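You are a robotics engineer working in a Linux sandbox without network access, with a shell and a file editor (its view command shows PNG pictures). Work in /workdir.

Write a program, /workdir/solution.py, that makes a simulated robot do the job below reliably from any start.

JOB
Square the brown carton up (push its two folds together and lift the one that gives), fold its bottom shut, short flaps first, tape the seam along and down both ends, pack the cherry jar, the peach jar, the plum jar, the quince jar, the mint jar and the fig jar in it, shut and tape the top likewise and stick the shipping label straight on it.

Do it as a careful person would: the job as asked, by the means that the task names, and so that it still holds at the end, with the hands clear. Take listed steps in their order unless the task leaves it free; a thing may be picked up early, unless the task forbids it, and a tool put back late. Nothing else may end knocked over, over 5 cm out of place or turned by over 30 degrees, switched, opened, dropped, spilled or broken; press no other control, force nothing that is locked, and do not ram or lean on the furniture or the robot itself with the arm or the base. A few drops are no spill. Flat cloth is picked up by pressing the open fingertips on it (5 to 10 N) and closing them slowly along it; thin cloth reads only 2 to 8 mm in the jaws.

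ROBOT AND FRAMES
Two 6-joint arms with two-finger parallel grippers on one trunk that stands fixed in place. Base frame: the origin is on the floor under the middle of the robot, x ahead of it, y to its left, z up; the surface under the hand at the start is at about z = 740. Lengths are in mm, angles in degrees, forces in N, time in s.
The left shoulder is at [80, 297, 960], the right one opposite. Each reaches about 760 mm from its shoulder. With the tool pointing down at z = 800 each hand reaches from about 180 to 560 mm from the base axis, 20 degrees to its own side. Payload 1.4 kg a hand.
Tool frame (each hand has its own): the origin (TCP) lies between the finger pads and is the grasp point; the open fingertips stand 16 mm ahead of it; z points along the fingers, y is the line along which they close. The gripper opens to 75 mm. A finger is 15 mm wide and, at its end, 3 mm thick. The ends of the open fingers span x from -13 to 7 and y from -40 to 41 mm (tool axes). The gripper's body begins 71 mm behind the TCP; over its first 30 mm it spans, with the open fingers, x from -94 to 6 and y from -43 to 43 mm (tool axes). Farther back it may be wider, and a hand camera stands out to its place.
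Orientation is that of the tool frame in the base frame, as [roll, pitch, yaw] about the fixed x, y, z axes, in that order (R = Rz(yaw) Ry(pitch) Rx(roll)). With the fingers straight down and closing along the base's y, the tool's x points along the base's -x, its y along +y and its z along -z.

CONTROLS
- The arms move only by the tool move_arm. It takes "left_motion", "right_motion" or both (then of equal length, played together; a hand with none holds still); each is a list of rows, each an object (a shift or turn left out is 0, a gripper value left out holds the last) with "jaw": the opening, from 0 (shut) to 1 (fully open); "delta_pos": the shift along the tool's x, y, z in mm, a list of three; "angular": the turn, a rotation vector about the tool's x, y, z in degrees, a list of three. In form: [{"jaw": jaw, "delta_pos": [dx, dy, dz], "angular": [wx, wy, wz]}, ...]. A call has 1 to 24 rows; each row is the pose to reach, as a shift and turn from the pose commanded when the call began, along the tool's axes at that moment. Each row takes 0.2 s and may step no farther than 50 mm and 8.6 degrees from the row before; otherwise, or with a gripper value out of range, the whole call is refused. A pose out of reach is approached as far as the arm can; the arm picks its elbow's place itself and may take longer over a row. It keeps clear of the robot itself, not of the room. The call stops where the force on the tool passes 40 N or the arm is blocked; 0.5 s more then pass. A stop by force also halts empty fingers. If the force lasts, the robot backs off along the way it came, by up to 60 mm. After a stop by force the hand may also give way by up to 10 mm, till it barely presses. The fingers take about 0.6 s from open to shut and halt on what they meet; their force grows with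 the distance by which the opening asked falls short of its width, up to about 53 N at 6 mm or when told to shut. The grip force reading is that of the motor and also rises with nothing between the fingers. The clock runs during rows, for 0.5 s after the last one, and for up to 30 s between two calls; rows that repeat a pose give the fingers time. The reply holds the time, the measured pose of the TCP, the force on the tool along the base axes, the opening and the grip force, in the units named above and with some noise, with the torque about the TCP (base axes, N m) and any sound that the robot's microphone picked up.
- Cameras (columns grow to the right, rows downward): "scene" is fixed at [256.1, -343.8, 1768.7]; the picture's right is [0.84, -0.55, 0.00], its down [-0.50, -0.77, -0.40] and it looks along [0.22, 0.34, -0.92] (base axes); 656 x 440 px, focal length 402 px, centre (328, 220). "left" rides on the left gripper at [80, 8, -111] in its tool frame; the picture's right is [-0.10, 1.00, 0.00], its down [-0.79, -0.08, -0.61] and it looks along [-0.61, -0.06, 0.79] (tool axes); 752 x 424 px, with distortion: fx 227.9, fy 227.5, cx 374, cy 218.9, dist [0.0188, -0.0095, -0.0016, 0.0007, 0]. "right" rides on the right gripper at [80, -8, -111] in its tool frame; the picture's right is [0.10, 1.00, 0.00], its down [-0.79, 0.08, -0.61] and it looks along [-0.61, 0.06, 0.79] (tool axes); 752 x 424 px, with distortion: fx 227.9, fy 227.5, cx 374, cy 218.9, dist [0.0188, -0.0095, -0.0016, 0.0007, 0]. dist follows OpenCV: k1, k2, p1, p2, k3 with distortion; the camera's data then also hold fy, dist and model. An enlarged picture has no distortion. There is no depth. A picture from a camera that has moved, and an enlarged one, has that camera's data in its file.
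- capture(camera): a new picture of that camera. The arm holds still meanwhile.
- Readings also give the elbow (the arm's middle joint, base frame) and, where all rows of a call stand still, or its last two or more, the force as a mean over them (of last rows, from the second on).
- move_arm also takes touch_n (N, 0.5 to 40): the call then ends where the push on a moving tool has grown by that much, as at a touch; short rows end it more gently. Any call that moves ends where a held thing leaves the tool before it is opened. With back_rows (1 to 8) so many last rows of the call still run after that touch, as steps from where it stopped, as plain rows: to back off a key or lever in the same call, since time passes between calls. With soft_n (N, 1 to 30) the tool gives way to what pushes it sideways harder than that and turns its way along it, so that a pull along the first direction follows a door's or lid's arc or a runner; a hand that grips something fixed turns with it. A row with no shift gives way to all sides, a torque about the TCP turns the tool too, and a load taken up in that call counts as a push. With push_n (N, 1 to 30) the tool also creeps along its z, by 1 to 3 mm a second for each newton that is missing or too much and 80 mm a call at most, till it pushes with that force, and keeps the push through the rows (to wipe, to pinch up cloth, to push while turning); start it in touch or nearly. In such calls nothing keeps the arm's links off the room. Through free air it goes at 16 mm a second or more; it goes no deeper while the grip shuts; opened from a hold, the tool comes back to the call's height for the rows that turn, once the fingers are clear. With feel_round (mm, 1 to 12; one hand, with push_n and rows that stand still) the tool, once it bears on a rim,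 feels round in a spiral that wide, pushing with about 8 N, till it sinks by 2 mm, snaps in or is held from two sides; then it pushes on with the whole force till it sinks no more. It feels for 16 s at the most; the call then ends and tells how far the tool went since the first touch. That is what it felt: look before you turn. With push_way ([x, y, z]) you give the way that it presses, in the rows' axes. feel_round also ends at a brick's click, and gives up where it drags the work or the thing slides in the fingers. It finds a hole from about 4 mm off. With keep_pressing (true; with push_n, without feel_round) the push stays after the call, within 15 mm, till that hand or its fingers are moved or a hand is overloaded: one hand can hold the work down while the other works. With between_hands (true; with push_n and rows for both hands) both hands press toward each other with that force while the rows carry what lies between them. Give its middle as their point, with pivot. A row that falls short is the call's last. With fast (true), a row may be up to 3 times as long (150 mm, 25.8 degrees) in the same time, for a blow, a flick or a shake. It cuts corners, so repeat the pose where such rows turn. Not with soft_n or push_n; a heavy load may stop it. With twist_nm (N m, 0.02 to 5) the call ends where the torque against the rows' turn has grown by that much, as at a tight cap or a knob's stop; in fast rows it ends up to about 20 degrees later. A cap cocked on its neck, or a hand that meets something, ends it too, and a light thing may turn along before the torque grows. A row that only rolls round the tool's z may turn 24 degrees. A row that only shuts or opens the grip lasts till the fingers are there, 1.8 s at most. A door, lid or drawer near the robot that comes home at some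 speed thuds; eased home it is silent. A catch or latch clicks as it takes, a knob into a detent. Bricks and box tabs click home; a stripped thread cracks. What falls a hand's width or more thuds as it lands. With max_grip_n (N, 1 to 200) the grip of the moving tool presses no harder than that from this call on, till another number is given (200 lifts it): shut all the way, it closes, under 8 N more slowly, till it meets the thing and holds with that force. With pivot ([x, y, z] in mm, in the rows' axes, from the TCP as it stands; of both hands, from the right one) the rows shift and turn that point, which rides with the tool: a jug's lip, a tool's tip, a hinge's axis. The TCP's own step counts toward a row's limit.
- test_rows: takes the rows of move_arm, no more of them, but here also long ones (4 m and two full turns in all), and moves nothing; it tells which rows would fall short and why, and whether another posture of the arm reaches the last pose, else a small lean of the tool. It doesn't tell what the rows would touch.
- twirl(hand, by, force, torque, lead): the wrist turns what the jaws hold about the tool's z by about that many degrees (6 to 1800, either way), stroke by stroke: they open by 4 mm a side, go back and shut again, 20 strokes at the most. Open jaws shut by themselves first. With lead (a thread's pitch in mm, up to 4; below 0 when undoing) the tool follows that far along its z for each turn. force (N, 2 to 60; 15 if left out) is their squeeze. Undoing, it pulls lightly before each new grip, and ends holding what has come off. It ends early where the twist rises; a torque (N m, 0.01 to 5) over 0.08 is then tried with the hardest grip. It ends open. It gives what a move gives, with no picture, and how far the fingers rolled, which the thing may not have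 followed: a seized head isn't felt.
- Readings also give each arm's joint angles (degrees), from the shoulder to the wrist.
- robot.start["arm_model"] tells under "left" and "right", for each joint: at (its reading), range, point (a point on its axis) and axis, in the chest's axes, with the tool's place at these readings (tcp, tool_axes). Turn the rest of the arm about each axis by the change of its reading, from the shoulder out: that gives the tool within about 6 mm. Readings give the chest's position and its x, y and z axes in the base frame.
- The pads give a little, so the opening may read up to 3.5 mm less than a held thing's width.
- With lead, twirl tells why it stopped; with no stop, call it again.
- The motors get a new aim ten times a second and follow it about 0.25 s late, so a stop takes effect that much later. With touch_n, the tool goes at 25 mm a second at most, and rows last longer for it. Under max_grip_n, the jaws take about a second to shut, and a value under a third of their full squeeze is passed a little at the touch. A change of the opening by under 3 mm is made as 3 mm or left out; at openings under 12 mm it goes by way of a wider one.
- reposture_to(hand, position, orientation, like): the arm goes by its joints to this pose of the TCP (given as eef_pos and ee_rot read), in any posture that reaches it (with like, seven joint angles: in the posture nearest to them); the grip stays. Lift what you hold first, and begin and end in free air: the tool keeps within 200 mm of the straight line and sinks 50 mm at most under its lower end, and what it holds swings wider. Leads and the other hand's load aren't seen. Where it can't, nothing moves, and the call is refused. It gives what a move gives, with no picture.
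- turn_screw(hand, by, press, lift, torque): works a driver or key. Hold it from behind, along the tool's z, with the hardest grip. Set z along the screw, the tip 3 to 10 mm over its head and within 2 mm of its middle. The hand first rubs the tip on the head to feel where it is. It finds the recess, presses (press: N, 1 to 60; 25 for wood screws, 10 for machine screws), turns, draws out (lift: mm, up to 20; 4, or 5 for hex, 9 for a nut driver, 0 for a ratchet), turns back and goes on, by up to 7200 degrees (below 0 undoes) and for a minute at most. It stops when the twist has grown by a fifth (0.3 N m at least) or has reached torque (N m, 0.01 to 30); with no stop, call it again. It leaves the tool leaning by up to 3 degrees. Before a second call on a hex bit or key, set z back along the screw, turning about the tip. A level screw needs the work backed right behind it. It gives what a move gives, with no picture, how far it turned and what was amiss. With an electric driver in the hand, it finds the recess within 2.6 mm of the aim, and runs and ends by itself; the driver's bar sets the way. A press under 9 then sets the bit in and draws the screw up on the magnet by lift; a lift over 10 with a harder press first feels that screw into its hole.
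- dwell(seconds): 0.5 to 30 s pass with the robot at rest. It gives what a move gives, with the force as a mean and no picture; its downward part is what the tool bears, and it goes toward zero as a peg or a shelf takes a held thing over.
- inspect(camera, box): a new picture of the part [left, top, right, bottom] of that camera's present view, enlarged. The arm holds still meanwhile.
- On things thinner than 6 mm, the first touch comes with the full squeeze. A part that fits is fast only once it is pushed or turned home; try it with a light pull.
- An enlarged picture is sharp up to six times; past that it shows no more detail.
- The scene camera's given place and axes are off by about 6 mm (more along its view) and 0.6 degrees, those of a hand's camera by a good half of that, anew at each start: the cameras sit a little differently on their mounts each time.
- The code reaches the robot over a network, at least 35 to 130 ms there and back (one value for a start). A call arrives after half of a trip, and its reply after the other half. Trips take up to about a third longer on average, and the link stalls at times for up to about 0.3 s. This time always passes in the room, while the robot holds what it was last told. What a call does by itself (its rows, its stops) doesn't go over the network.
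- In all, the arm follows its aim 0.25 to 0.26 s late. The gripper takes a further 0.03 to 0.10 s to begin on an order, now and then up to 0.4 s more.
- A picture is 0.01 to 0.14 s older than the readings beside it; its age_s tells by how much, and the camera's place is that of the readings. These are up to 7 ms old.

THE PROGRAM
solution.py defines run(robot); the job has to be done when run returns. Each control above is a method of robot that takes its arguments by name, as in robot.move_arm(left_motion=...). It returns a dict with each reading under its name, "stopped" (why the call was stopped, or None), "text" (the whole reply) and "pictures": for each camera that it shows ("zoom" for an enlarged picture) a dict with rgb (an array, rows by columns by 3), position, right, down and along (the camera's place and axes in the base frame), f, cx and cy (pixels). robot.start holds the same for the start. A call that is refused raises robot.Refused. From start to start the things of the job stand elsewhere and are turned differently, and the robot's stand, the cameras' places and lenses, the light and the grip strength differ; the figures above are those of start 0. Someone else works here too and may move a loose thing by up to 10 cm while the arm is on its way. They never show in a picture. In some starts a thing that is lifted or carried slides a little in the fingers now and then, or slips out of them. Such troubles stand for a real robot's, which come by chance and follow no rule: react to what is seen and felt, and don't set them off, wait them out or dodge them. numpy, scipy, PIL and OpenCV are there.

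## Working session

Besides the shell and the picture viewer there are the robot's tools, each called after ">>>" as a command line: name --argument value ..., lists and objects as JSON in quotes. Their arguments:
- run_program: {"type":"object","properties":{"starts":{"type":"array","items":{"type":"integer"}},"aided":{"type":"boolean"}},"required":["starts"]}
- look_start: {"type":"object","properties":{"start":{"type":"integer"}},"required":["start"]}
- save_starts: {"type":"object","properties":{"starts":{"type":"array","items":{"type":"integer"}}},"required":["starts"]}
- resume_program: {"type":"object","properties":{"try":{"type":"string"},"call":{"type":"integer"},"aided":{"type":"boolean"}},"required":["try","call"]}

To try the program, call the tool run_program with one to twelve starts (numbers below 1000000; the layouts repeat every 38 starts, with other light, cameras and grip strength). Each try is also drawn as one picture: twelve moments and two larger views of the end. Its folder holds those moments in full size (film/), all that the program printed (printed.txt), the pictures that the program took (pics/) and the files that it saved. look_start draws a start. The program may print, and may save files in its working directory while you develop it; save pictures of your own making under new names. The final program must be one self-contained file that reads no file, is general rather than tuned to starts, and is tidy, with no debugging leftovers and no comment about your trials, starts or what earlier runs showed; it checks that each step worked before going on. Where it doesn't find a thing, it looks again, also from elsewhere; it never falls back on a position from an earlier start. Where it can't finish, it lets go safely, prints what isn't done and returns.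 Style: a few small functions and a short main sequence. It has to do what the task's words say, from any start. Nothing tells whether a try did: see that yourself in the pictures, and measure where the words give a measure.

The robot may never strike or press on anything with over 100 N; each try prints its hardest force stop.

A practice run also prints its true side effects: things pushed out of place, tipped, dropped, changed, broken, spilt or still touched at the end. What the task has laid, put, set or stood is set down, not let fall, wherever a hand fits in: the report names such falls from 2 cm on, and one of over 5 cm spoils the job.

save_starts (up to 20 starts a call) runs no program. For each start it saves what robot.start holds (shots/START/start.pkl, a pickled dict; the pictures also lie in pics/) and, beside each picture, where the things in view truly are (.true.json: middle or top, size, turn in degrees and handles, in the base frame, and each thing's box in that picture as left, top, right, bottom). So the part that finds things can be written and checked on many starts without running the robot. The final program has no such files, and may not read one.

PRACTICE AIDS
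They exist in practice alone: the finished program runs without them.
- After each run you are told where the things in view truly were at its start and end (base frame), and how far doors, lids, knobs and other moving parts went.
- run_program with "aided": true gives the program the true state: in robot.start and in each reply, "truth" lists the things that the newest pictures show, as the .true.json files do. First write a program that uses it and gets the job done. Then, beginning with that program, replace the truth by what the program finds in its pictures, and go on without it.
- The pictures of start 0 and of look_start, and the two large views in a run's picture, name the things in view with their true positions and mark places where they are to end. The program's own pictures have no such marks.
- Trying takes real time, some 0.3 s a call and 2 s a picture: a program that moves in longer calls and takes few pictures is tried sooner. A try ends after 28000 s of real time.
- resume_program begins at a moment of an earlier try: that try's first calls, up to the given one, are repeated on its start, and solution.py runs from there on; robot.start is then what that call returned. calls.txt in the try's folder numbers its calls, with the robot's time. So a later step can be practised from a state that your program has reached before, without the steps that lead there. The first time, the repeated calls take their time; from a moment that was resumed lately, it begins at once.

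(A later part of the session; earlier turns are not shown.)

>>> run_program --starts '[25,28,1,16,29,30,33,34,37,0]' --aided true

```text
start 25: the program ran to its end; ended at 1458 s after 726 calls; force stops 0; side effects: none; picture: runs/109_start25/film.png
truly, at the start (base frame, mm): cherry jar middle [388.0, 403.0, 770.0], turned 76.0 degrees; brown carton inside top [411.0, 26.0, 818.0], turned -91.0 degrees; peach jar middle [706.0, 317.0, 770.0], turned -146.0 degrees; plum jar middle [603.0, 286.0, 770.0], turned -134.0 degrees; quince jar middle [481.0, 329.0, 770.0], turned 60.0 degrees; mint jar middle [501.0, 202.0, 770.0], turned 89.0 degrees; fig jar middle [418.0, 209.0, 770.0], turned 74.0 degrees; shipping label middle [494.0, -496.0, 815.0], turned -86.0 degrees; brown carton back bottom flap middle [363.0, -122.0, 751.0], turned to 0.0 degrees (shut 90.0, open 0.0); brown carton front bottom flap middle [366.0, 27.0, 742.0], turned to 0.0 degrees (shut 90.0, open 0.0); brown carton left bottom flap middle [371.0, 62.0, 748.0], turned to 0.0 degrees (shut 90.0, open 0.0); brown carton back wall middle [447.0, -124.0, 751.0], turned to 178.0 degrees (shut 90.0, open 0.0); brown carton left wall middle [451.0, 61.0, 748.0], turned to 2.0 degrees (shut 90.0, open 0.0); brown carton back top flap middle [531.0, -126.0, 751.0], turned to 0.0 degrees (shut 90.0, open 0.0); brown carton front top flap middle [534.0, 24.0, 742.0], turned to 0.0 degrees (shut 90.0, open 0.0); brown carton left top flap middle [531.0, 59.0, 748.0], turned to 0.0 degrees (shut 90.0, open 0.0)
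truly, at the end (base frame, mm): brown carton middle [523.0, 43.0, 787.0], turned -41.0 degrees; shipping label middle [448.0, -42.0, 835.0], turned 49.0 degrees; brown carton left top flap middle [419.0, 33.0, 829.0], turned to 89.9 degrees (shut 90.0, open 0.0); brown carton back top flap middle [450.0, -46.0, 833.0], turned to 90.2 degrees (shut 90.0, open 0.0); brown carton left wall middle [389.0, 57.0, 787.0], turned to 89.1 degrees (shut 90.0, open 0.0); brown carton back wall middle [425.0, -75.0, 787.0], turned to 90.9 degrees (shut 90.0, open 0.0); brown carton right top flap middle [529.0, -64.0, 829.0], turned to 89.9 degrees (shut 90.0, open 0.0); brown carton front top flap middle [498.0, 14.0, 833.0], turned to 90.2 degrees (shut 90.0, open 0.0); red tape gun middle [506.0, -341.0, 769.0], turned 10.0 degrees; brown carton right wall middle [559.0, -89.0, 787.0], turned to 89.1 degrees (shut 90.0, open 0.0)
truly, parts that move: brown carton back bottom flap turns from 90 (shut) to 0 (open) degrees: 0 at the start, -42.7 to 90.7 on the way, 90 at the end; brown carton front bottom flap turns from 90 (shut) to 0 (open) degrees: 0 at the start, 0 to 90.6 on the way, 90 at the end; brown carton left bottom flap turns from 90 (shut) to 0 (open) degrees: 0 at the start, 0 to 149.2 on the way, 89.7 at the end; brown carton back wall turns from 90 (shut) to 0 (open) degrees: 178 at the start, 45 to 178 on the way, 90.9 at the end; brown carton left wall turns from 90 (shut) to 0 (open) degrees: 2 at the start, 2 to 135 on the way, 89.1 at the end; brown carton back top flap turns from 90 (shut) to 0 (open) degrees: 0 at the start, -4.9 to 90.3 on the way, 90.2 at the end; brown carton front top flap turns from 90 (shut) to 0 (open) degrees: 0 at the start, -6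 to 90.3 on the way, 90.2 at the end; brown carton left top flap turns from 90 (shut) to 0 (open) degrees: 0 at the start, -0.6 to 105 on the way, 89.9 at the end

start 28: the program ran to its end; ended at 1504 s after 711 calls; force stops 0; side effects: none; picture: runs/109_start28/film.png
truly, at the start (base frame, mm): cherry jar middle [356.0, 303.0, 770.0], turned 52.0 degrees; brown carton inside top [404.0, 125.0, 818.0], turned -118.0 degrees; peach jar middle [244.0, 355.0, 770.0], turned -13.0 degrees; plum jar middle [563.0, 283.0, 770.0], turned 104.0 degrees; quince jar middle [273.0, 512.0, 770.0], turned -132.0 degrees; mint jar middle [406.0, 484.0, 770.0], turned -65.0 degrees; fig jar middle [489.0, 384.0, 770.0], turned 35.0 degrees; shipping label middle [609.0, -395.0, 815.0], turned -94.0 degrees; brown carton back bottom flap middle [294.0, 14.0, 751.0], turned to 0.0 degrees (shut 90.0, open 0.0); brown carton right bottom flap middle [281.0, -18.0, 744.0], turned to -0.0 degrees (shut 90.0, open 0.0); brown carton back wall middle [368.0, -25.0, 751.0], turned to 178.0 degrees (shut 90.0, open 0.0); brown carton front bottom flap middle [365.0, 146.0, 742.0], turned to 0.0 degrees (shut 90.0, open 0.0); brown carton back top flap middle [441.0, -65.0, 751.0], turned to 0.0 degrees (shut 90.0, open 0.0); brown carton left bottom flap middle [386.0, 175.0, 748.0], turned to 0.0 degrees (shut 90.0, open 0.0); brown carton left wall middle [456.0, 137.0, 748.0], turned to 2.0 degrees (shut 90.0, open 0.0); brown carton front top flap middle [513.0, 66.0, 742.0], turned to 0.0 degrees (shut 90.0, open 0.0)
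truly, at the end (base frame, mm): brown carton middle [515.0, 48.0, 787.0], turned -38.0 degrees; shipping label middle [457.0, -47.0, 835.0], turned -129.0 degrees; red tape gun middle [375.0, -271.0, 769.0], turned 11.0 degrees; brown carton back top flap middle [449.0, -47.0, 833.0], turned to 90.2 degrees (shut 90.0, open 0.0); brown carton left top flap middle [413.0, 32.0, 829.0], turned to 89.9 degrees (shut 90.0, open 0.0); brown carton left wall middle [382.0, 54.0, 787.0], turned to 87.6 degrees (shut 90.0, open 0.0); brown carton back wall middle [426.0, -77.0, 787.0], turned to 92.4 degrees (shut 90.0, open 0.0); brown carton right top flap middle [528.0, -60.0, 829.0], turned to 89.9 degrees (shut 90.0, open 0.0); brown carton front top flap middle [492.0, 18.0, 833.0], turned to 90.2 degrees (shut 90.0, open 0.0); brown carton right wall middle [559.0, -83.0, 787.0], turned to 87.6 degrees (shut 90.0, open 0.0)
truly, parts that move: brown carton back bottom flap turns from 90 (shut) to 0 (open) degrees: 0 at the start, -43.4 to 90.4 on the way, 90 at the end; brown carton right bottom flap turns from 90 (shut) to 0 (open) degrees: -0 at the start, -0 to 151.9 on the way, 89.7 at the end; brown carton back wall turns from 90 (shut) to 0 (open) degrees: 178 at the start, 45 to 178 on the way, 92.4 at the end; brown carton front bottom flap turns from 90 (shut) to 0 (open) degrees: 0 at the start, -0.3 to 90.4 on the way, 90 at the end; brown carton back top flap turns from 90 (shut) to 0 (open) degrees: 0 at the start, -6.3 to 90.3 on the way, 90.2 at the end; brown carton left bottom flap turns from 90 (shut) to 0 (open) degrees: 0 at the start, 0 to 153.2 on the way, 89.7 at the end; brown carton left wall turns from 90 (shut) to 0 (open) degrees: 2 at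 the start, 2 to 135 on the way, 87.6 at the end; brown carton front top flap turns from 90 (shut) to 0 (open) degrees: 0 at the start, -2.4 to 90.3 on the way, 90.2 at the end

start 1: the program ran to its end; ended at 1524 s after 746 calls; force stops 0; side effects: none; picture: runs/109_start1/film.png
truly, at the start (base frame, mm): cherry jar middle [428.0, 518.0, 770.0], turned 159.0 degrees; brown carton inside top [495.0, 178.0, 818.0], turned -106.0 degrees; peach jar middle [567.0, 446.0, 770.0], turned 19.0 degrees; plum jar middle [513.0, 344.0, 770.0], turned -144.0 degrees; quince jar middle [702.0, 381.0, 770.0], turned 27.0 degrees; mint jar middle [733.0, 120.0, 770.0], turned -150.0 degrees; fig jar middle [679.0, 488.0, 770.0], turned -12.0 degrees; shipping label middle [539.0, -361.0, 815.0], turned -113.0 degrees; brown carton right bottom flap middle [404.0, 12.0, 744.0], turned to -0.0 degrees (shut 90.0, open 0.0); brown carton back bottom flap middle [410.0, 47.0, 751.0], turned to 0.0 degrees (shut 90.0, open 0.0); brown carton left bottom flap middle [466.0, 223.0, 748.0], turned to 0.0 degrees (shut 90.0, open 0.0); brown carton back wall middle [490.0, 23.0, 751.0], turned to 178.0 degrees (shut 90.0, open 0.0); brown carton front bottom flap middle [453.0, 191.0, 742.0], turned to 0.0 degrees (shut 90.0, open 0.0); brown carton left wall middle [543.0, 201.0, 748.0], turned to 2.0 degrees (shut 90.0, open 0.0); brown carton back top flap middle [571.0, 0.0, 751.0], turned to 0.0 degrees (shut 90.0, open 0.0); brown carton left top flap middle [620.0, 178.0, 748.0], turned to 0.0 degrees (shut 90.0, open 0.0)
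truly, at the end (base frame, mm): brown carton middle [512.0, 70.0, 787.0], turned -39.0 degrees; shipping label middle [447.0, -31.0, 835.0], turned -131.0 degrees; brown carton left top flap middle [409.0, 55.0, 829.0], turned to 89.9 degrees (shut 90.0, open 0.0); brown carton left wall middle [379.0, 78.0, 787.0], turned to 87.5 degrees (shut 90.0, open 0.0); brown carton back top flap middle [444.0, -24.0, 833.0], turned to 90.2 degrees (shut 90.0, open 0.0); brown carton back wall middle [420.0, -54.0, 787.0], turned to 92.5 degrees (shut 90.0, open 0.0); brown carton front top flap middle [488.0, 40.0, 833.0], turned to 90.2 degrees (shut 90.0, open 0.0); brown carton right top flap middle [522.0, -40.0, 829.0], turned to 89.9 degrees (shut 90.0, open 0.0); brown carton right wall middle [553.0, -62.0, 787.0], turned to 87.5 degrees (shut 90.0, open 0.0); label feeder middle [563.0, -371.0, 777.0], turned -113.0 degrees
truly, parts that move: brown carton right bottom flap turns from 90 (shut) to 0 (open) degrees: -0 at the start, -0 to 150.1 on the way, 89.7 at the end; brown carton back bottom flap turns from 90 (shut) to 0 (open) degrees: 0 at the start, -41.9 to 90.4 on the way, 90 at the end; brown carton left bottom flap turns from 90 (shut) to 0 (open) degrees: 0 at the start, 0 to 149.9 on the way, 89.7 at the end; brown carton back wall turns from 90 (shut) to 0 (open) degrees: 178 at the start, 45 to 178 on the way, 92.5 at the end; brown carton front bottom flap turns from 90 (shut) to 0 (open) degrees: 0 at the start, 0 to 90.4 on the way, 90 at the end; brown carton left wall turns from 90 (shut) to 0 (open) degrees: 2 at the start, 2 to 135 on the way, 87.5 at the end; brown carton back top flap turns from 90 (shut) to 0 (open) degrees: 0 at the start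, -3.1 to 90.3 on the way, 90.2 at the end; brown carton left top flap turns from 90 (shut) to 0 (open) degrees: 0 at the start, -1.4 to 105.9 on the way, 89.9 at the end

start 16: the program ran to its end; ended at 1381 s after 730 calls; force stops 1, the hardest at 48 N; side effects: none; picture: runs/109_start16/film.png
truly, at the start (base frame, mm): brown carton middle [460.0, 21.0, 742.0], turned -96.0 degrees; cherry jar middle [511.0, 303.0, 770.0], turned -140.0 degrees; brown carton inside top [421.0, 25.0, 818.0], turned -96.0 degrees; peach jar middle [561.0, 182.0, 770.0], turned 13.0 degrees; plum jar middle [716.0, 39.0, 770.0], turned 118.0 degrees; quince jar middle [619.0, 299.0, 770.0], turned -37.0 degrees; mint jar middle [698.0, 206.0, 770.0], turned 126.0 degrees; fig jar middle [468.0, 186.0, 770.0], turned 0.0 degrees; shipping label middle [751.0, -509.0, 815.0], turned -107.0 degrees; brown carton back bottom flap middle [362.0, -120.0, 751.0], turned to 0.0 degrees (shut 90.0, open 0.0); brown carton back wall middle [446.0, -128.0, 751.0], turned to 178.0 degrees (shut 90.0, open 0.0); brown carton front bottom flap middle [377.0, 29.0, 742.0], turned to 0.0 degrees (shut 90.0, open 0.0); brown carton left bottom flap middle [384.0, 64.0, 748.0], turned to 0.0 degrees (shut 90.0, open 0.0); brown carton back top flap middle [529.0, -136.0, 751.0], turned to 0.0 degrees (shut 90.0, open 0.0); brown carton left wall middle [464.0, 56.0, 748.0], turned to 2.0 degrees (shut 90.0, open 0.0); brown carton front top flap middle [544.0, 13.0, 742.0], turned to 0.0 degrees (shut 90.0, open 0.0)
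truly, at the end (base frame, mm): brown carton middle [522.0, 62.0, 787.0], turned -36.0 degrees; cherry jar middle [494.0, 22.0, 774.0], turned 63.0 degrees; brown carton inside top [477.0, 0.0, 748.0], turned -36.0 degrees; peach jar middle [512.0, -80.0, 778.0], turned 142.0 degrees; quince jar middle [458.0, -39.0, 774.0], turned -12.0 degrees; shipping label middle [751.0, -509.0, 815.0], turned -107.0 degrees; brown carton back top flap middle [455.0, -41.0, 856.0], turned to 53.0 degrees (shut 90.0, open 0.0); brown carton left top flap middle [421.0, 42.0, 830.0], turned to 88.8 degrees (shut 90.0, open 0.0); brown carton left wall middle [389.0, 63.0, 787.0], turned to 87.5 degrees (shut 90.0, open 0.0); brown carton back wall middle [438.0, -66.0, 787.0], turned to 92.5 degrees (shut 90.0, open 0.0); brown carton front top flap middle [504.0, 38.0, 856.0], turned to 52.8 degrees (shut 90.0, open 0.0); brown carton right top flap middle [539.0, -46.0, 830.0], turned to 88.8 degrees (shut 90.0, open 0.0); brown carton back bottom flap middle [460.0, -35.0, 742.0], turned to 90.0 degrees (shut 90.0, open 0.0); brown carton right wall middle [571.0, -67.0, 787.0], turned to 87.5 degrees (shut 90.0, open 0.0); brown carton front bottom flap middle [500.0, 31.0, 742.0], turned to 90.0 degrees (shut 90.0, open 0.0)
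truly, parts that move: brown carton back bottom flap turns from 90 (shut) to 0 (open) degrees: 0 at the start, -41.8 to 90.3 on the way, 90 at the end; brown carton back wall turns from 90 (shut) to 0 (open) degrees: 178 at the start, 45 to 178 on the way, 92.5 at the end; brown carton front bottom flap turns from 90 (shut) to 0 (open) degrees: 0 at the start, 0 to 90.4 on the way, 90 at the end; brown carton left bottom flap turns from 90 (shut) to 0 (open) degrees: 0 at the start, 0 to 147.3 on the way, 89.7 at the end; brown carton back top flap turns from 90 (shut) to 0 (open) degrees: 0 at the start, -6.8 to 90.3 on the way, 53 at the end; brown carton left wall turns from 90 (shut) to 0 (open) degrees: 2 at the start, 2 to 135 on the way, 87.5 at the end; brown carton front top flap turns from 90 (shut) to 0 (open) degrees: 0 at the start, -1.2 to 90.3 on the way, 52.8 at the end; brown carton right bottom flap turns from 90 (shut) to 0 (open) degrees: -0 at the start, -0.1 to 150.6 on the way, 89.7 at the end

start 29: the program ran to its end; ended at 1546 s after 752 calls; force stops 0; side effects: none; picture: runs/109_start29/film.png
truly, at the start (base frame, mm): brown carton middle [440.0, 110.0, 742.0], turned -90.0 degrees; cherry jar middle [270.0, 244.0, 770.0], turned 73.0 degrees; brown carton inside top [400.0, 110.0, 818.0], turned -90.0 degrees; peach jar middle [618.0, 376.0, 770.0], turned -163.0 degrees; plum jar middle [609.0, 80.0, 770.0], turned 8.0 degrees; quince jar middle [516.0, 495.0, 770.0], turned 133.0 degrees; mint jar middle [471.0, 282.0, 770.0], turned -102.0 degrees; fig jar middle [602.0, 466.0, 770.0], turned -133.0 degrees; shipping label middle [525.0, -390.0, 815.0], turned -90.0 degrees; brown carton left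 bottom flap middle [360.0, 145.0, 748.0], turned to 0.0 degrees (shut 90.0, open 0.0); brown carton front bottom flap middle [356.0, 110.0, 742.0], turned to 0.0 degrees (shut 90.0, open 0.0); red tape gun middle [449.0, -246.0, 769.0], turned 10.0 degrees; brown carton left wall middle [440.0, 145.0, 748.0], turned to 2.0 degrees (shut 90.0, open 0.0); label feeder middle [551.0, -390.0, 777.0], turned -90.0 degrees; brown carton left top flap middle [520.0, 145.0, 748.0], turned to 0.0 degrees (shut 90.0, open 0.0); brown carton front top flap middle [524.0, 110.0, 742.0], turned to 0.0 degrees (shut 90.0, open 0.0)
truly, at the end (base frame, mm): brown carton middle [515.0, 43.0, 787.0], turned -36.0 degrees; shipping label middle [445.0, -48.0, 835.0], turned 53.0 degrees; brown carton back top flap middle [450.0, -53.0, 833.0], turned to 90.1 degrees (shut 90.0, open 0.0); brown carton left top flap middle [412.0, 24.0, 829.0], turned to 89.9 degrees (shut 90.0, open 0.0); brown carton left wall middle [381.0, 46.0, 787.0], turned to 88.2 degrees (shut 90.0, open 0.0); brown carton back wall middle [427.0, -83.0, 787.0], turned to 91.8 degrees (shut 90.0, open 0.0); red tape gun middle [451.0, -245.0, 769.0], turned 8.0 degrees; brown carton right top flap middle [530.0, -65.0, 829.0], turned to 89.9 degrees (shut 90.0, open 0.0); brown carton front top flap middle [492.0, 12.0, 833.0], turned to 90.2 degrees (shut 90.0, open 0.0); brown carton right wall middle [561.0, -87.0, 787.0], turned to 88.2 degrees (shut 90.0, open 0.0); label feeder middle [551.0, -390.0, 777.0], turned -90.0 degrees
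truly, parts that move: brown carton left bottom flap turns from 90 (shut) to 0 (open) degrees: 0 at the start, 0 to 149.2 on the way, 89.7 at the end; brown carton front bottom flap turns from 90 (shut) to 0 (open) degrees: 0 at the start, 0 to 90.4 on the way, 90 at the end; brown carton left wall turns from 90 (shut) to 0 (open) degrees: 2 at the start, 2 to 135 on the way, 88.2 at the end; brown carton left top flap turns from 90 (shut) to 0 (open) degrees: 0 at the start, -0.6 to 105.6 on the way, 89.9 at the end; brown carton front top flap turns from 90 (shut) to 0 (open) degrees: 0 at the start, -1 to 90.3 on the way, 90.2 at the end; brown carton right bottom flap turns from 90 (shut) to 0 (open) degrees: -0 at the start, -0.1 to 148.1 on the way, 89.7 at the end; brown carton back bottom flap turns from 90 (shut) to 0 (open) degrees: 0 at the start, -42.7 to 90.4 on the way, 90 at the end; brown carton right wall turns from 90 (shut) to 0 (open) degrees: 2 at the start, 2 to 90.5 on the way, 88.2 at the end

start 30: the program ran to its end; ended at 1605 s after 786 calls; force stops 0; side effects: none; picture: runs/109_start30/film.png
truly, at the start (base frame, mm): cherry jar middle [300.0, 463.0, 770.0], turned -118.0 degrees; brown carton inside top [451.0, 110.0, 818.0], turned -102.0 degrees; peach jar middle [497.0, 355.0, 770.0], turned 46.0 degrees; plum jar middle [684.0, 399.0, 770.0], turned -91.0 degrees; quince jar middle [631.0, 313.0, 770.0], turned -127.0 degrees; mint jar middle [477.0, 267.0, 770.0], turned -96.0 degrees; fig jar middle [516.0, 443.0, 770.0], turned -106.0 degrees; shipping label middle [559.0, -413.0, 815.0], turned -112.0 degrees; brown carton back bottom flap middle [376.0, -27.0, 751.0], turned to 0.0 degrees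 (shut 90.0, open 0.0); brown carton back wall middle [458.0, -45.0, 751.0], turned to 178.0 degrees (shut 90.0, open 0.0); brown carton left bottom flap middle [419.0, 153.0, 748.0], turned to 0.0 degrees (shut 90.0, open 0.0); brown carton front bottom flap middle [408.0, 119.0, 742.0], turned to 0.0 degrees (shut 90.0, open 0.0); brown carton left wall middle [497.0, 136.0, 748.0], turned to 2.0 degrees (shut 90.0, open 0.0); brown carton back top flap middle [540.0, -63.0, 751.0], turned to 0.0 degrees (shut 90.0, open 0.0); red tape gun middle [448.0, -238.0, 769.0], turned 10.0 degrees; brown carton front top flap middle [572.0, 84.0, 742.0], turned to 0.0 degrees (shut 90.0, open 0.0)
truly, at the end (base frame, mm): brown carton middle [514.0, 48.0, 787.0], turned -38.0 degrees; shipping label middle [448.0, -43.0, 835.0], turned -130.0 degrees; brown carton left top flap middle [412.0, 32.0, 829.0], turned to 89.9 degrees (shut 90.0, open 0.0); brown carton back top flap middle [447.0, -47.0, 833.0], turned to 90.1 degrees (shut 90.0, open 0.0); brown carton left wall middle [381.0, 55.0, 787.0], turned to 87.4 degrees (shut 90.0, open 0.0); brown carton back wall middle [424.0, -77.0, 787.0], turned to 92.6 degrees (shut 90.0, open 0.0); red tape gun middle [453.0, -240.0, 769.0], turned 8.0 degrees; brown carton right top flap middle [525.0, -61.0, 829.0], turned to 89.9 degrees (shut 90.0, open 0.0); brown carton front top flap middle [490.0, 18.0, 833.0], turned to 90.2 degrees (shut 90.0, open 0.0); brown carton right wall middle [556.0, -84.0, 787.0], turned to 87.4 degrees (shut 90.0, open 0.0)
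truly, parts that move: brown carton back bottom flap turns from 90 (shut) to 0 (open) degrees: 0 at the start, -42.2 to 90.3 on the way, 90 at the end; brown carton back wall turns from 90 (shut) to 0 (open) degrees: 178 at the start, 45 to 178 on the way, 92.6 at the end; brown carton left bottom flap turns from 90 (shut) to 0 (open) degrees: 0 at the start, 0 to 155 on the way, 89.7 at the end; brown carton front bottom flap turns from 90 (shut) to 0 (open) degrees: 0 at the start, 0 to 90.4 on the way, 90 at the end; brown carton left wall turns from 90 (shut) to 0 (open) degrees: 2 at the start, 2 to 135 on the way, 87.4 at the end; brown carton back top flap turns from 90 (shut) to 0 (open) degrees: 0 at the start, -6.9 to 90.3 on the way, 90.1 at the end; brown carton front top flap turns from 90 (shut) to 0 (open) degrees: 0 at the start, -3.1 to 90.3 on the way, 90.2 at the end; brown carton right bottom flap turns from 90 (shut) to 0 (open) degrees: -0 at the start, -0 to 149.1 on the way, 89.7 at the end

start 33: the program ran to its end; ended at 2025 s after 1068 calls; force stops 0; side effects: none; picture: runs/109_start33/film.png
truly, at the start (base frame, mm): cherry jar middle [419.0, 270.0, 770.0], turned -17.0 degrees; brown carton inside top [450.0, 110.0, 818.0], turned -90.0 degrees; peach jar middle [321.0, 303.0, 770.0], turned -138.0 degrees; plum jar middle [657.0, 95.0, 770.0], turned 37.0 degrees; quince jar middle [678.0, 341.0, 770.0], turned 20.0 degrees; mint jar middle [362.0, 486.0, 770.0], turned 142.0 degrees; fig jar middle [604.0, 477.0, 770.0], turned 39.0 degrees; shipping label middle [575.0, -390.0, 815.0], turned -90.0 degrees; brown carton left bottom flap middle [410.0, 145.0, 748.0], turned to 0.0 degrees (shut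 90.0, open 0.0); brown carton front bottom flap middle [406.0, 110.0, 742.0], turned to 0.0 degrees (shut 90.0, open 0.0); brown carton left wall middle [490.0, 145.0, 748.0], turned to 2.0 degrees (shut 90.0, open 0.0); red tape gun middle [499.0, -246.0, 769.0], turned 10.0 degrees; brown carton left top flap middle [570.0, 145.0, 748.0], turned to 0.0 degrees (shut 90.0, open 0.0); label feeder middle [601.0, -390.0, 777.0], turned -90.0 degrees; brown carton back bottom flap middle [406.0, -40.0, 751.0], turned to 0.0 degrees (shut 90.0, open 0.0); brown carton front top flap middle [574.0, 110.0, 742.0], turned to 0.0 degrees (shut 90.0, open 0.0)
truly, at the end (base frame, mm): brown carton middle [503.0, 44.0, 787.0], turned -40.0 degrees; shipping label middle [433.0, -41.0, 835.0], turned 50.0 degrees; brown carton back top flap middle [434.0, -49.0, 833.0], turned to 90.1 degrees (shut 90.0, open 0.0); brown carton left top flap middle [401.0, 32.0, 829.0], turned to 89.9 degrees (shut 90.0, open 0.0); brown carton back wall middle [410.0, -78.0, 787.0], turned to 92.5 degrees (shut 90.0, open 0.0); brown carton left wall middle [371.0, 55.0, 787.0], turned to 87.5 degrees (shut 90.0, open 0.0); brown carton right top flap middle [512.0, -66.0, 829.0], turned to 89.9 degrees (shut 90.0, open 0.0); brown carton front top flap middle [479.0, 15.0, 833.0], turned to 90.2 degrees (shut 90.0, open 0.0); red tape gun middle [512.0, -242.0, 769.0], turned 9.0 degrees; brown carton right wall middle [542.0, -89.0, 787.0], turned to 87.5 degrees (shut 90.0, open 0.0)
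truly, parts that move: brown carton left bottom flap turns from 90 (shut) to 0 (open) degrees: 0 at the start, 0 to 149.2 on the way, 89.7 at the end; brown carton front bottom flap turns from 90 (shut) to 0 (open) degrees: 0 at the start, 0 to 90.4 on the way, 90 at the end; brown carton left wall turns from 90 (shut) to 0 (open) degrees: 2 at the start, 2 to 135 on the way, 87.5 at the end; brown carton left top flap turns from 90 (shut) to 0 (open) degrees: 0 at the start, -1 to 105.5 on the way, 89.9 at the end; brown carton back bottom flap turns from 90 (shut) to 0 (open) degrees: 0 at the start, -41.9 to 90.4 on the way, 90 at the end; brown carton front top flap turns from 90 (shut) to 0 (open) degrees: 0 at the start, -3.5 to 90.3 on the way, 90.2 at the end; brown carton right bottom flap turns from 90 (shut) to 0 (open) degrees: -0 at the start, -0.2 to 151.2 on the way, 89.7 at the end; brown carton right wall turns from 90 (shut) to 0 (open) degrees: 2 at the start, 2 to 91 on the way, 87.5 at the end

start 34: the program ran to its end; ended at 1557 s after 781 calls; force stops 0; side effects: none; picture: runs/109_start34/film.png
truly, at the start (base frame, mm): cherry jar middle [714.0, 154.0, 770.0], turned 141.0 degrees; brown carton inside top [460.0, 41.0, 818.0], turned -107.0 degrees; peach jar middle [422.0, 351.0, 770.0], turned 171.0 degrees; plum jar middle [663.0, -29.0, 770.0], turned -103.0 degrees; quince jar middle [566.0, 370.0, 770.0], turned -103.0 degrees; mint jar middle [585.0, 196.0, 770.0], turned 179.0 degrees; fig jar middle [495.0, 213.0, 770.0], turned 76.0 degrees; shipping label middle [706.0, -473.0, 815.0], turned -85.0 degrees; brown carton back bottom flap middle [374.0, -89.0, 751.0], turned to 0.0 degrees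 (shut 90.0, open 0.0); brown carton left bottom flap middle [432.0, 86.0, 748.0], turned to 0.0 degrees (shut 90.0, open 0.0); brown carton front bottom flap middle [418.0, 54.0, 742.0], turned to 0.0 degrees (shut 90.0, open 0.0); brown carton back wall middle [454.0, -114.0, 751.0], turned to 178.0 degrees (shut 90.0, open 0.0); brown carton left wall middle [508.0, 62.0, 748.0], turned to 2.0 degrees (shut 90.0, open 0.0); brown carton back top flap middle [534.0, -139.0, 751.0], turned to 0.0 degrees (shut 90.0, open 0.0); brown carton left top flap middle [585.0, 39.0, 748.0], turned to 0.0 degrees (shut 90.0, open 0.0); brown carton front top flap middle [578.0, 4.0, 742.0], turned to 0.0 degrees (shut 90.0, open 0.0)
truly, at the end (base frame, mm): brown carton middle [507.0, 53.0, 787.0], turned -37.0 degrees; shipping label middle [430.0, -39.0, 835.0], turned 53.0 degrees; brown carton left top flap middle [405.0, 37.0, 829.0], turned to 89.9 degrees (shut 90.0, open 0.0); brown carton back top flap middle [441.0, -42.0, 833.0], turned to 90.1 degrees (shut 90.0, open 0.0); brown carton left wall middle [373.0, 59.0, 787.0], turned to 87.7 degrees (shut 90.0, open 0.0); brown carton back wall middle [418.0, -72.0, 787.0], turned to 92.3 degrees (shut 90.0, open 0.0); brown carton front top flap middle [483.0, 23.0, 833.0], turned to 90.2 degrees (shut 90.0, open 0.0); brown carton right top flap middle [520.0, -55.0, 829.0], turned to 89.9 degrees (shut 90.0, open 0.0); red tape gun middle [482.0, -362.0, 769.0], turned 24.0 degrees; brown carton right wall middle [551.0, -77.0, 787.0], turned to 87.7 degrees (shut 90.0, open 0.0)
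truly, parts that move: brown carton back bottom flap turns from 90 (shut) to 0 (open) degrees: 0 at the start, -41.7 to 90.4 on the way, 90 at the end; brown carton left bottom flap turns from 90 (shut) to 0 (open) degrees: 0 at the start, 0 to 151.6 on the way, 89.7 at the end; brown carton front bottom flap turns from 90 (shut) to 0 (open) degrees: 0 at the start, 0 to 90.4 on the way, 90 at the end; brown carton back wall turns from 90 (shut) to 0 (open) degrees: 178 at the start, 45 to 178 on the way, 92.3 at the end; brown carton left wall turns from 90 (shut) to 0 (open) degrees: 2 at the start, 2 to 135 on the way, 87.7 at the end; brown carton back top flap turns from 90 (shut) to 0 (open) degrees: 0 at the start, -1.6 to 90.3 on the way, 90.1 at the end; brown carton left top flap turns from 90 (shut) to 0 (open) degrees: 0 at the start, -0.9 to 105.7 on the way, 89.9 at the end; brown carton front top flap turns from 90 (shut) to 0 (open) degrees: 0 at the start, -0.9 to 90.3 on the way, 90.2 at the end

start 37: the program ran to its end; ended at 1567 s after 778 calls; force stops 2, the hardest at 67 N; side effects: none; picture: runs/109_start37/film.png
truly, at the start (base frame, mm): brown carton middle [440.0, 110.0, 742.0], turned -90.0 degrees; cherry jar middle [634.0, 268.0, 770.0], turned 34.0 degrees; brown carton inside top [400.0, 110.0, 818.0], turned -90.0 degrees; peach jar middle [479.0, 336.0, 770.0], turned -90.0 degrees; plum jar middle [425.0, 478.0, 770.0], turned -170.0 degrees; quince jar middle [345.0, 316.0, 770.0], turned 68.0 degrees; mint jar middle [628.0, 180.0, 770.0], turned 109.0 degrees; fig jar middle [629.0, 368.0, 770.0], turned 34.0 degrees; shipping label middle [525.0, -390.0, 815.0], turned -90.0 degrees;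 brown carton back bottom flap middle [356.0, -40.0, 751.0], turned to 0.0 degrees (shut 90.0, open 0.0); brown carton right bottom flap middle [360.0, -75.0, 744.0], turned to -0.0 degrees (shut 90.0, open 0.0); brown carton left bottom flap middle [360.0, 145.0, 748.0], turned to 0.0 degrees (shut 90.0, open 0.0); brown carton front bottom flap middle [356.0, 110.0, 742.0], turned to 0.0 degrees (shut 90.0, open 0.0); brown carton back wall middle [440.0, -40.0, 751.0], turned to 178.0 degrees (shut 90.0, open 0.0); brown carton right wall middle [440.0, -75.0, 744.0], turned to 2.0 degrees (shut 90.0, open 0.0); brown carton left wall middle [440.0, 145.0, 748.0], turned to 2.0 degrees (shut 90.0, open 0.0)
truly, at the end (base frame, mm): brown carton middle [523.0, 57.0, 787.0], turned -36.0 degrees; shipping label middle [455.0, -35.0, 835.0], turned 53.0 degrees; brown carton left top flap middle [422.0, 38.0, 829.0], turned to 89.9 degrees (shut 90.0, open 0.0); brown carton left wall middle [390.0, 59.0, 787.0], turned to 87.7 degrees (shut 90.0, open 0.0); brown carton back top flap middle [460.0, -39.0, 833.0], turned to 90.0 degrees (shut 90.0, open 0.0); red tape gun middle [452.0, -249.0, 769.0], turned 9.0 degrees; brown carton back wall middle [438.0, -70.0, 787.0], turned to 92.3 degrees (shut 90.0, open 0.0); brown carton front top flap middle [501.0, 27.0, 833.0], turned to 90.2 degrees (shut 90.0, open 0.0); brown carton right top flap middle [539.0, -51.0, 829.0], turned to 89.9 degrees (shut 90.0, open 0.0); brown carton back bottom flap middle [460.0, -39.0, 742.0], turned to 90.0 degrees (shut 90.0, open 0.0); label feeder middle [551.0, -390.0, 777.0], turned -90.0 degrees; brown carton right wall middle [571.0, -72.0, 787.0], turned to 87.7 degrees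 (shut 90.0, open 0.0)
truly, parts that move: brown carton back bottom flap turns from 90 (shut) to 0 (open) degrees: 0 at the start, -39.4 to 90.4 on the way, 90 at the end; brown carton right bottom flap turns from 90 (shut) to 0 (open) degrees: -0 at the start, -0.1 to 148.6 on the way, 89.7 at the end; brown carton left bottom flap turns from 90 (shut) to 0 (open) degrees: 0 at the start, 0 to 152.3 on the way, 89.7 at the end; brown carton front bottom flap turns from 90 (shut) to 0 (open) degrees: 0 at the start, 0 to 90.4 on the way, 90 at the end; brown carton back wall turns from 90 (shut) to 0 (open) degrees: 178 at the start, 45 to 178 on the way, 92.3 at the end; brown carton right wall turns from 90 (shut) to 0 (open) degrees: 2 at the start, 2 to 89.9 on the way, 87.7 at the end; brown carton left wall turns from 90 (shut) to 0 (open) degrees: 2 at the start, 2 to 135 on the way, 87.7 at the end; brown carton left top flap turns from 90 (shut) to 0 (open) degrees: 0 at the start, -0.4 to 105.7 on the way, 89.9 at the end

start 0: the program ran to its end; ended at 1669 s after 858 calls; force stops 1, the hardest at 55 N; side effects: none; picture: runs/109_start0/film.png
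truly, at the start (base frame, mm): cherry jar middle [309.0, 326.0, 770.0], turned 97.0 degrees; brown carton inside top [446.0, 82.0, 818.0], turned -100.0 degrees; peach jar middle [533.0, 352.0, 770.0], turned -122.0 degrees; plum jar middle [638.0, 96.0, 770.0], turned 178.0 degrees; quince jar middle [450.0, 271.0, 770.0], turned -102.0 degrees; mint jar middle [346.0, 230.0, 770.0], turned -161.0 degrees; fig jar middle [637.0, 280.0, 770.0], turned -55.0 degrees; shipping label middle [539.0, -456.0, 815.0], turned -91.0 degrees; brown carton back bottom flap middle [376.0, -58.0, 751.0], turned to 0.0 degrees (shut 90.0, open 0.0); brown carton front bottom flap middle [402.0, 90.0, 742.0], turned to 0.0 degrees (shut 90.0, open 0.0); brown carton back wall middle [458.0, -72.0, 751.0], turned to 178.0 degrees (shut 90.0, open 0.0); brown carton left bottom flap middle [412.0, 124.0, 748.0], turned to 0.0 degrees (shut 90.0, open 0.0); brown carton left wall middle [491.0, 110.0, 748.0], turned to 2.0 degrees (shut 90.0, open 0.0); brown carton back top flap middle [541.0, -87.0, 751.0], turned to 0.0 degrees (shut 90.0, open 0.0); brown carton front top flap middle [567.0, 60.0, 742.0], turned to 0.0 degrees (shut 90.0, open 0.0); brown carton left top flap middle [570.0, 96.0, 748.0], turned to 0.0 degrees (shut 90.0, open 0.0)
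truly, at the end (base frame, mm): brown carton middle [513.0, 56.0, 787.0], turned -37.0 degrees; shipping label middle [444.0, -35.0, 835.0], turned 52.0 degrees; brown carton left top flap middle [412.0, 39.0, 829.0], turned to 89.9 degrees (shut 90.0, open 0.0); brown carton left wall middle [380.0, 60.0, 787.0], turned to 87.5 degrees (shut 90.0, open 0.0); brown carton back top flap middle [448.0, -40.0, 833.0], turned to 90.1 degrees (shut 90.0, open 0.0); brown carton back wall middle [425.0, -70.0, 787.0], turned to 92.5 degrees (shut 90.0, open 0.0); brown carton front top flap middle [490.0, 25.0, 833.0], turned to 90.2 degrees (shut 90.0, open 0.0); brown carton right top flap middle [527.0, -53.0, 829.0], turned to 89.9 degrees (shut 90.0, open 0.0); brown carton back bottom flap middle [448.0, -40.0, 742.0], turned to 90.0 degrees (shut 90.0, open 0.0); red tape gun middle [530.0, -312.0, 769.0], turned 2.0 degrees; brown carton right wall middle [558.0, -75.0, 787.0], turned to 87.5 degrees (shut 90.0, open 0.0)
truly, parts that move: brown carton back bottom flap turns from 90 (shut) to 0 (open) degrees: 0 at the start, -42.5 to 90.4 on the way, 90 at the end; brown carton front bottom flap turns from 90 (shut) to 0 (open) degrees: 0 at the start, 0 to 90.4 on the way, 90 at the end; brown carton back wall turns from 90 (shut) to 0 (open) degrees: 178 at the start, 45 to 178 on the way, 92.5 at the end; brown carton left bottom flap turns from 90 (shut) to 0 (open) degrees: 0 at the start, 0 to 157 on the way, 89.7 at the end; brown carton left wall turns from 90 (shut) to 0 (open) degrees: 2 at the start, 2 to 135 on the way, 87.5 at the end; brown carton back top flap turns from 90 (shut) to 0 (open) degrees: 0 at the start, -4.1 to 90.3 on the way, 90.1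 at the end; brown carton front top flap turns from 90 (shut) to 0 (open) degrees: 0 at the start, -2.9 to 90.3 on the way, 90.2 at the end; brown carton left top flap turns from 90 (shut) to 0 (open) degrees: 0 at the start, -1.1 to 106.9 on the way, 89.9 at the end
```

```bash
cd /workdir/src; ls; wc -l *.py | tail -30; ls -d /workdir/*109* /workdir/*/*109* 2>/dev/null | head -20; cat l2.sh
```

```text
a1.py
a2.py
a3.py
arms.py
b.py
cal.pkl
dev.py
dry.py
e
ed.py
fetch.py
fold.py
geo.py
l.sh
l2.sh
m.py
main.py
o.py
old
p.py
pack.py
plan.py
room.py
rooms.pkl
shift.py
sight.py
square.py
survey.py
tape.py
things.py
v.py
w.py
x1.py
x2.py
x3.py
x4.py
x5.py
x6.py
x7.py
x8.py
x9.py
    43 dry.py
    10 ed.py
   210 fetch.py
   145 fold.py
   197 geo.py
     9 m.py
    70 main.py
    46 o.py
     8 p.py
   131 pack.py
   147 plan.py
   167 room.py
   198 shift.py
   199 sight.py
   153 square.py
   115 survey.py
    91 tape.py
   159 things.py
     8 v.py
    38 w.py
    15 x1.py
    22 x2.py
    10 x3.py
     4 x4.py
    28 x5.py
    17 x6.py
    32 x7.py
    22 x8.py
    23 x9.py
  2668 total
/workdir/runs/109_start0
/workdir/runs/109_start1
/workdir/runs/109_start16
/workdir/runs/109_start25
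/workdir/runs/109_start28
/workdir/runs/109_start29
/workdir/runs/109_start30
/workdir/runs/109_start33
/workdir/runs/109_start34
/workdir/runs/109_start37
#!/bin/bash
# brief: only troubles, shifts with low ease, tape and gun lines
for d in /workdir/runs/$1*; do echo "#### $(basename $d)"; grep -vE "^ put|^ at .*ease (1[0-9]|[7-9])|likelier.* -[0-9]+$|^ c \[|\] s[0-9]+ est|heard: snap|${2:-^$}" $d/log.txt | sed -E 's/^== ([0-9]+) [a-z_]+ call ([0-9]+).*/=\1@\2/; s/ out of reach, approached as far as the arm can//; s/(bbf|fbf|lbf|rbf|rtf|ftf|btf|ltf):(-?0|90|1|-1)( |$)//g' | awk '/^=/{printf "%s ",$0; next} /^TROUBLE/{n++} n>2 && !/^TROUBLE|^FAILED/{if(!k)next} {print}' | cut -c1-${3:-200}; done
```

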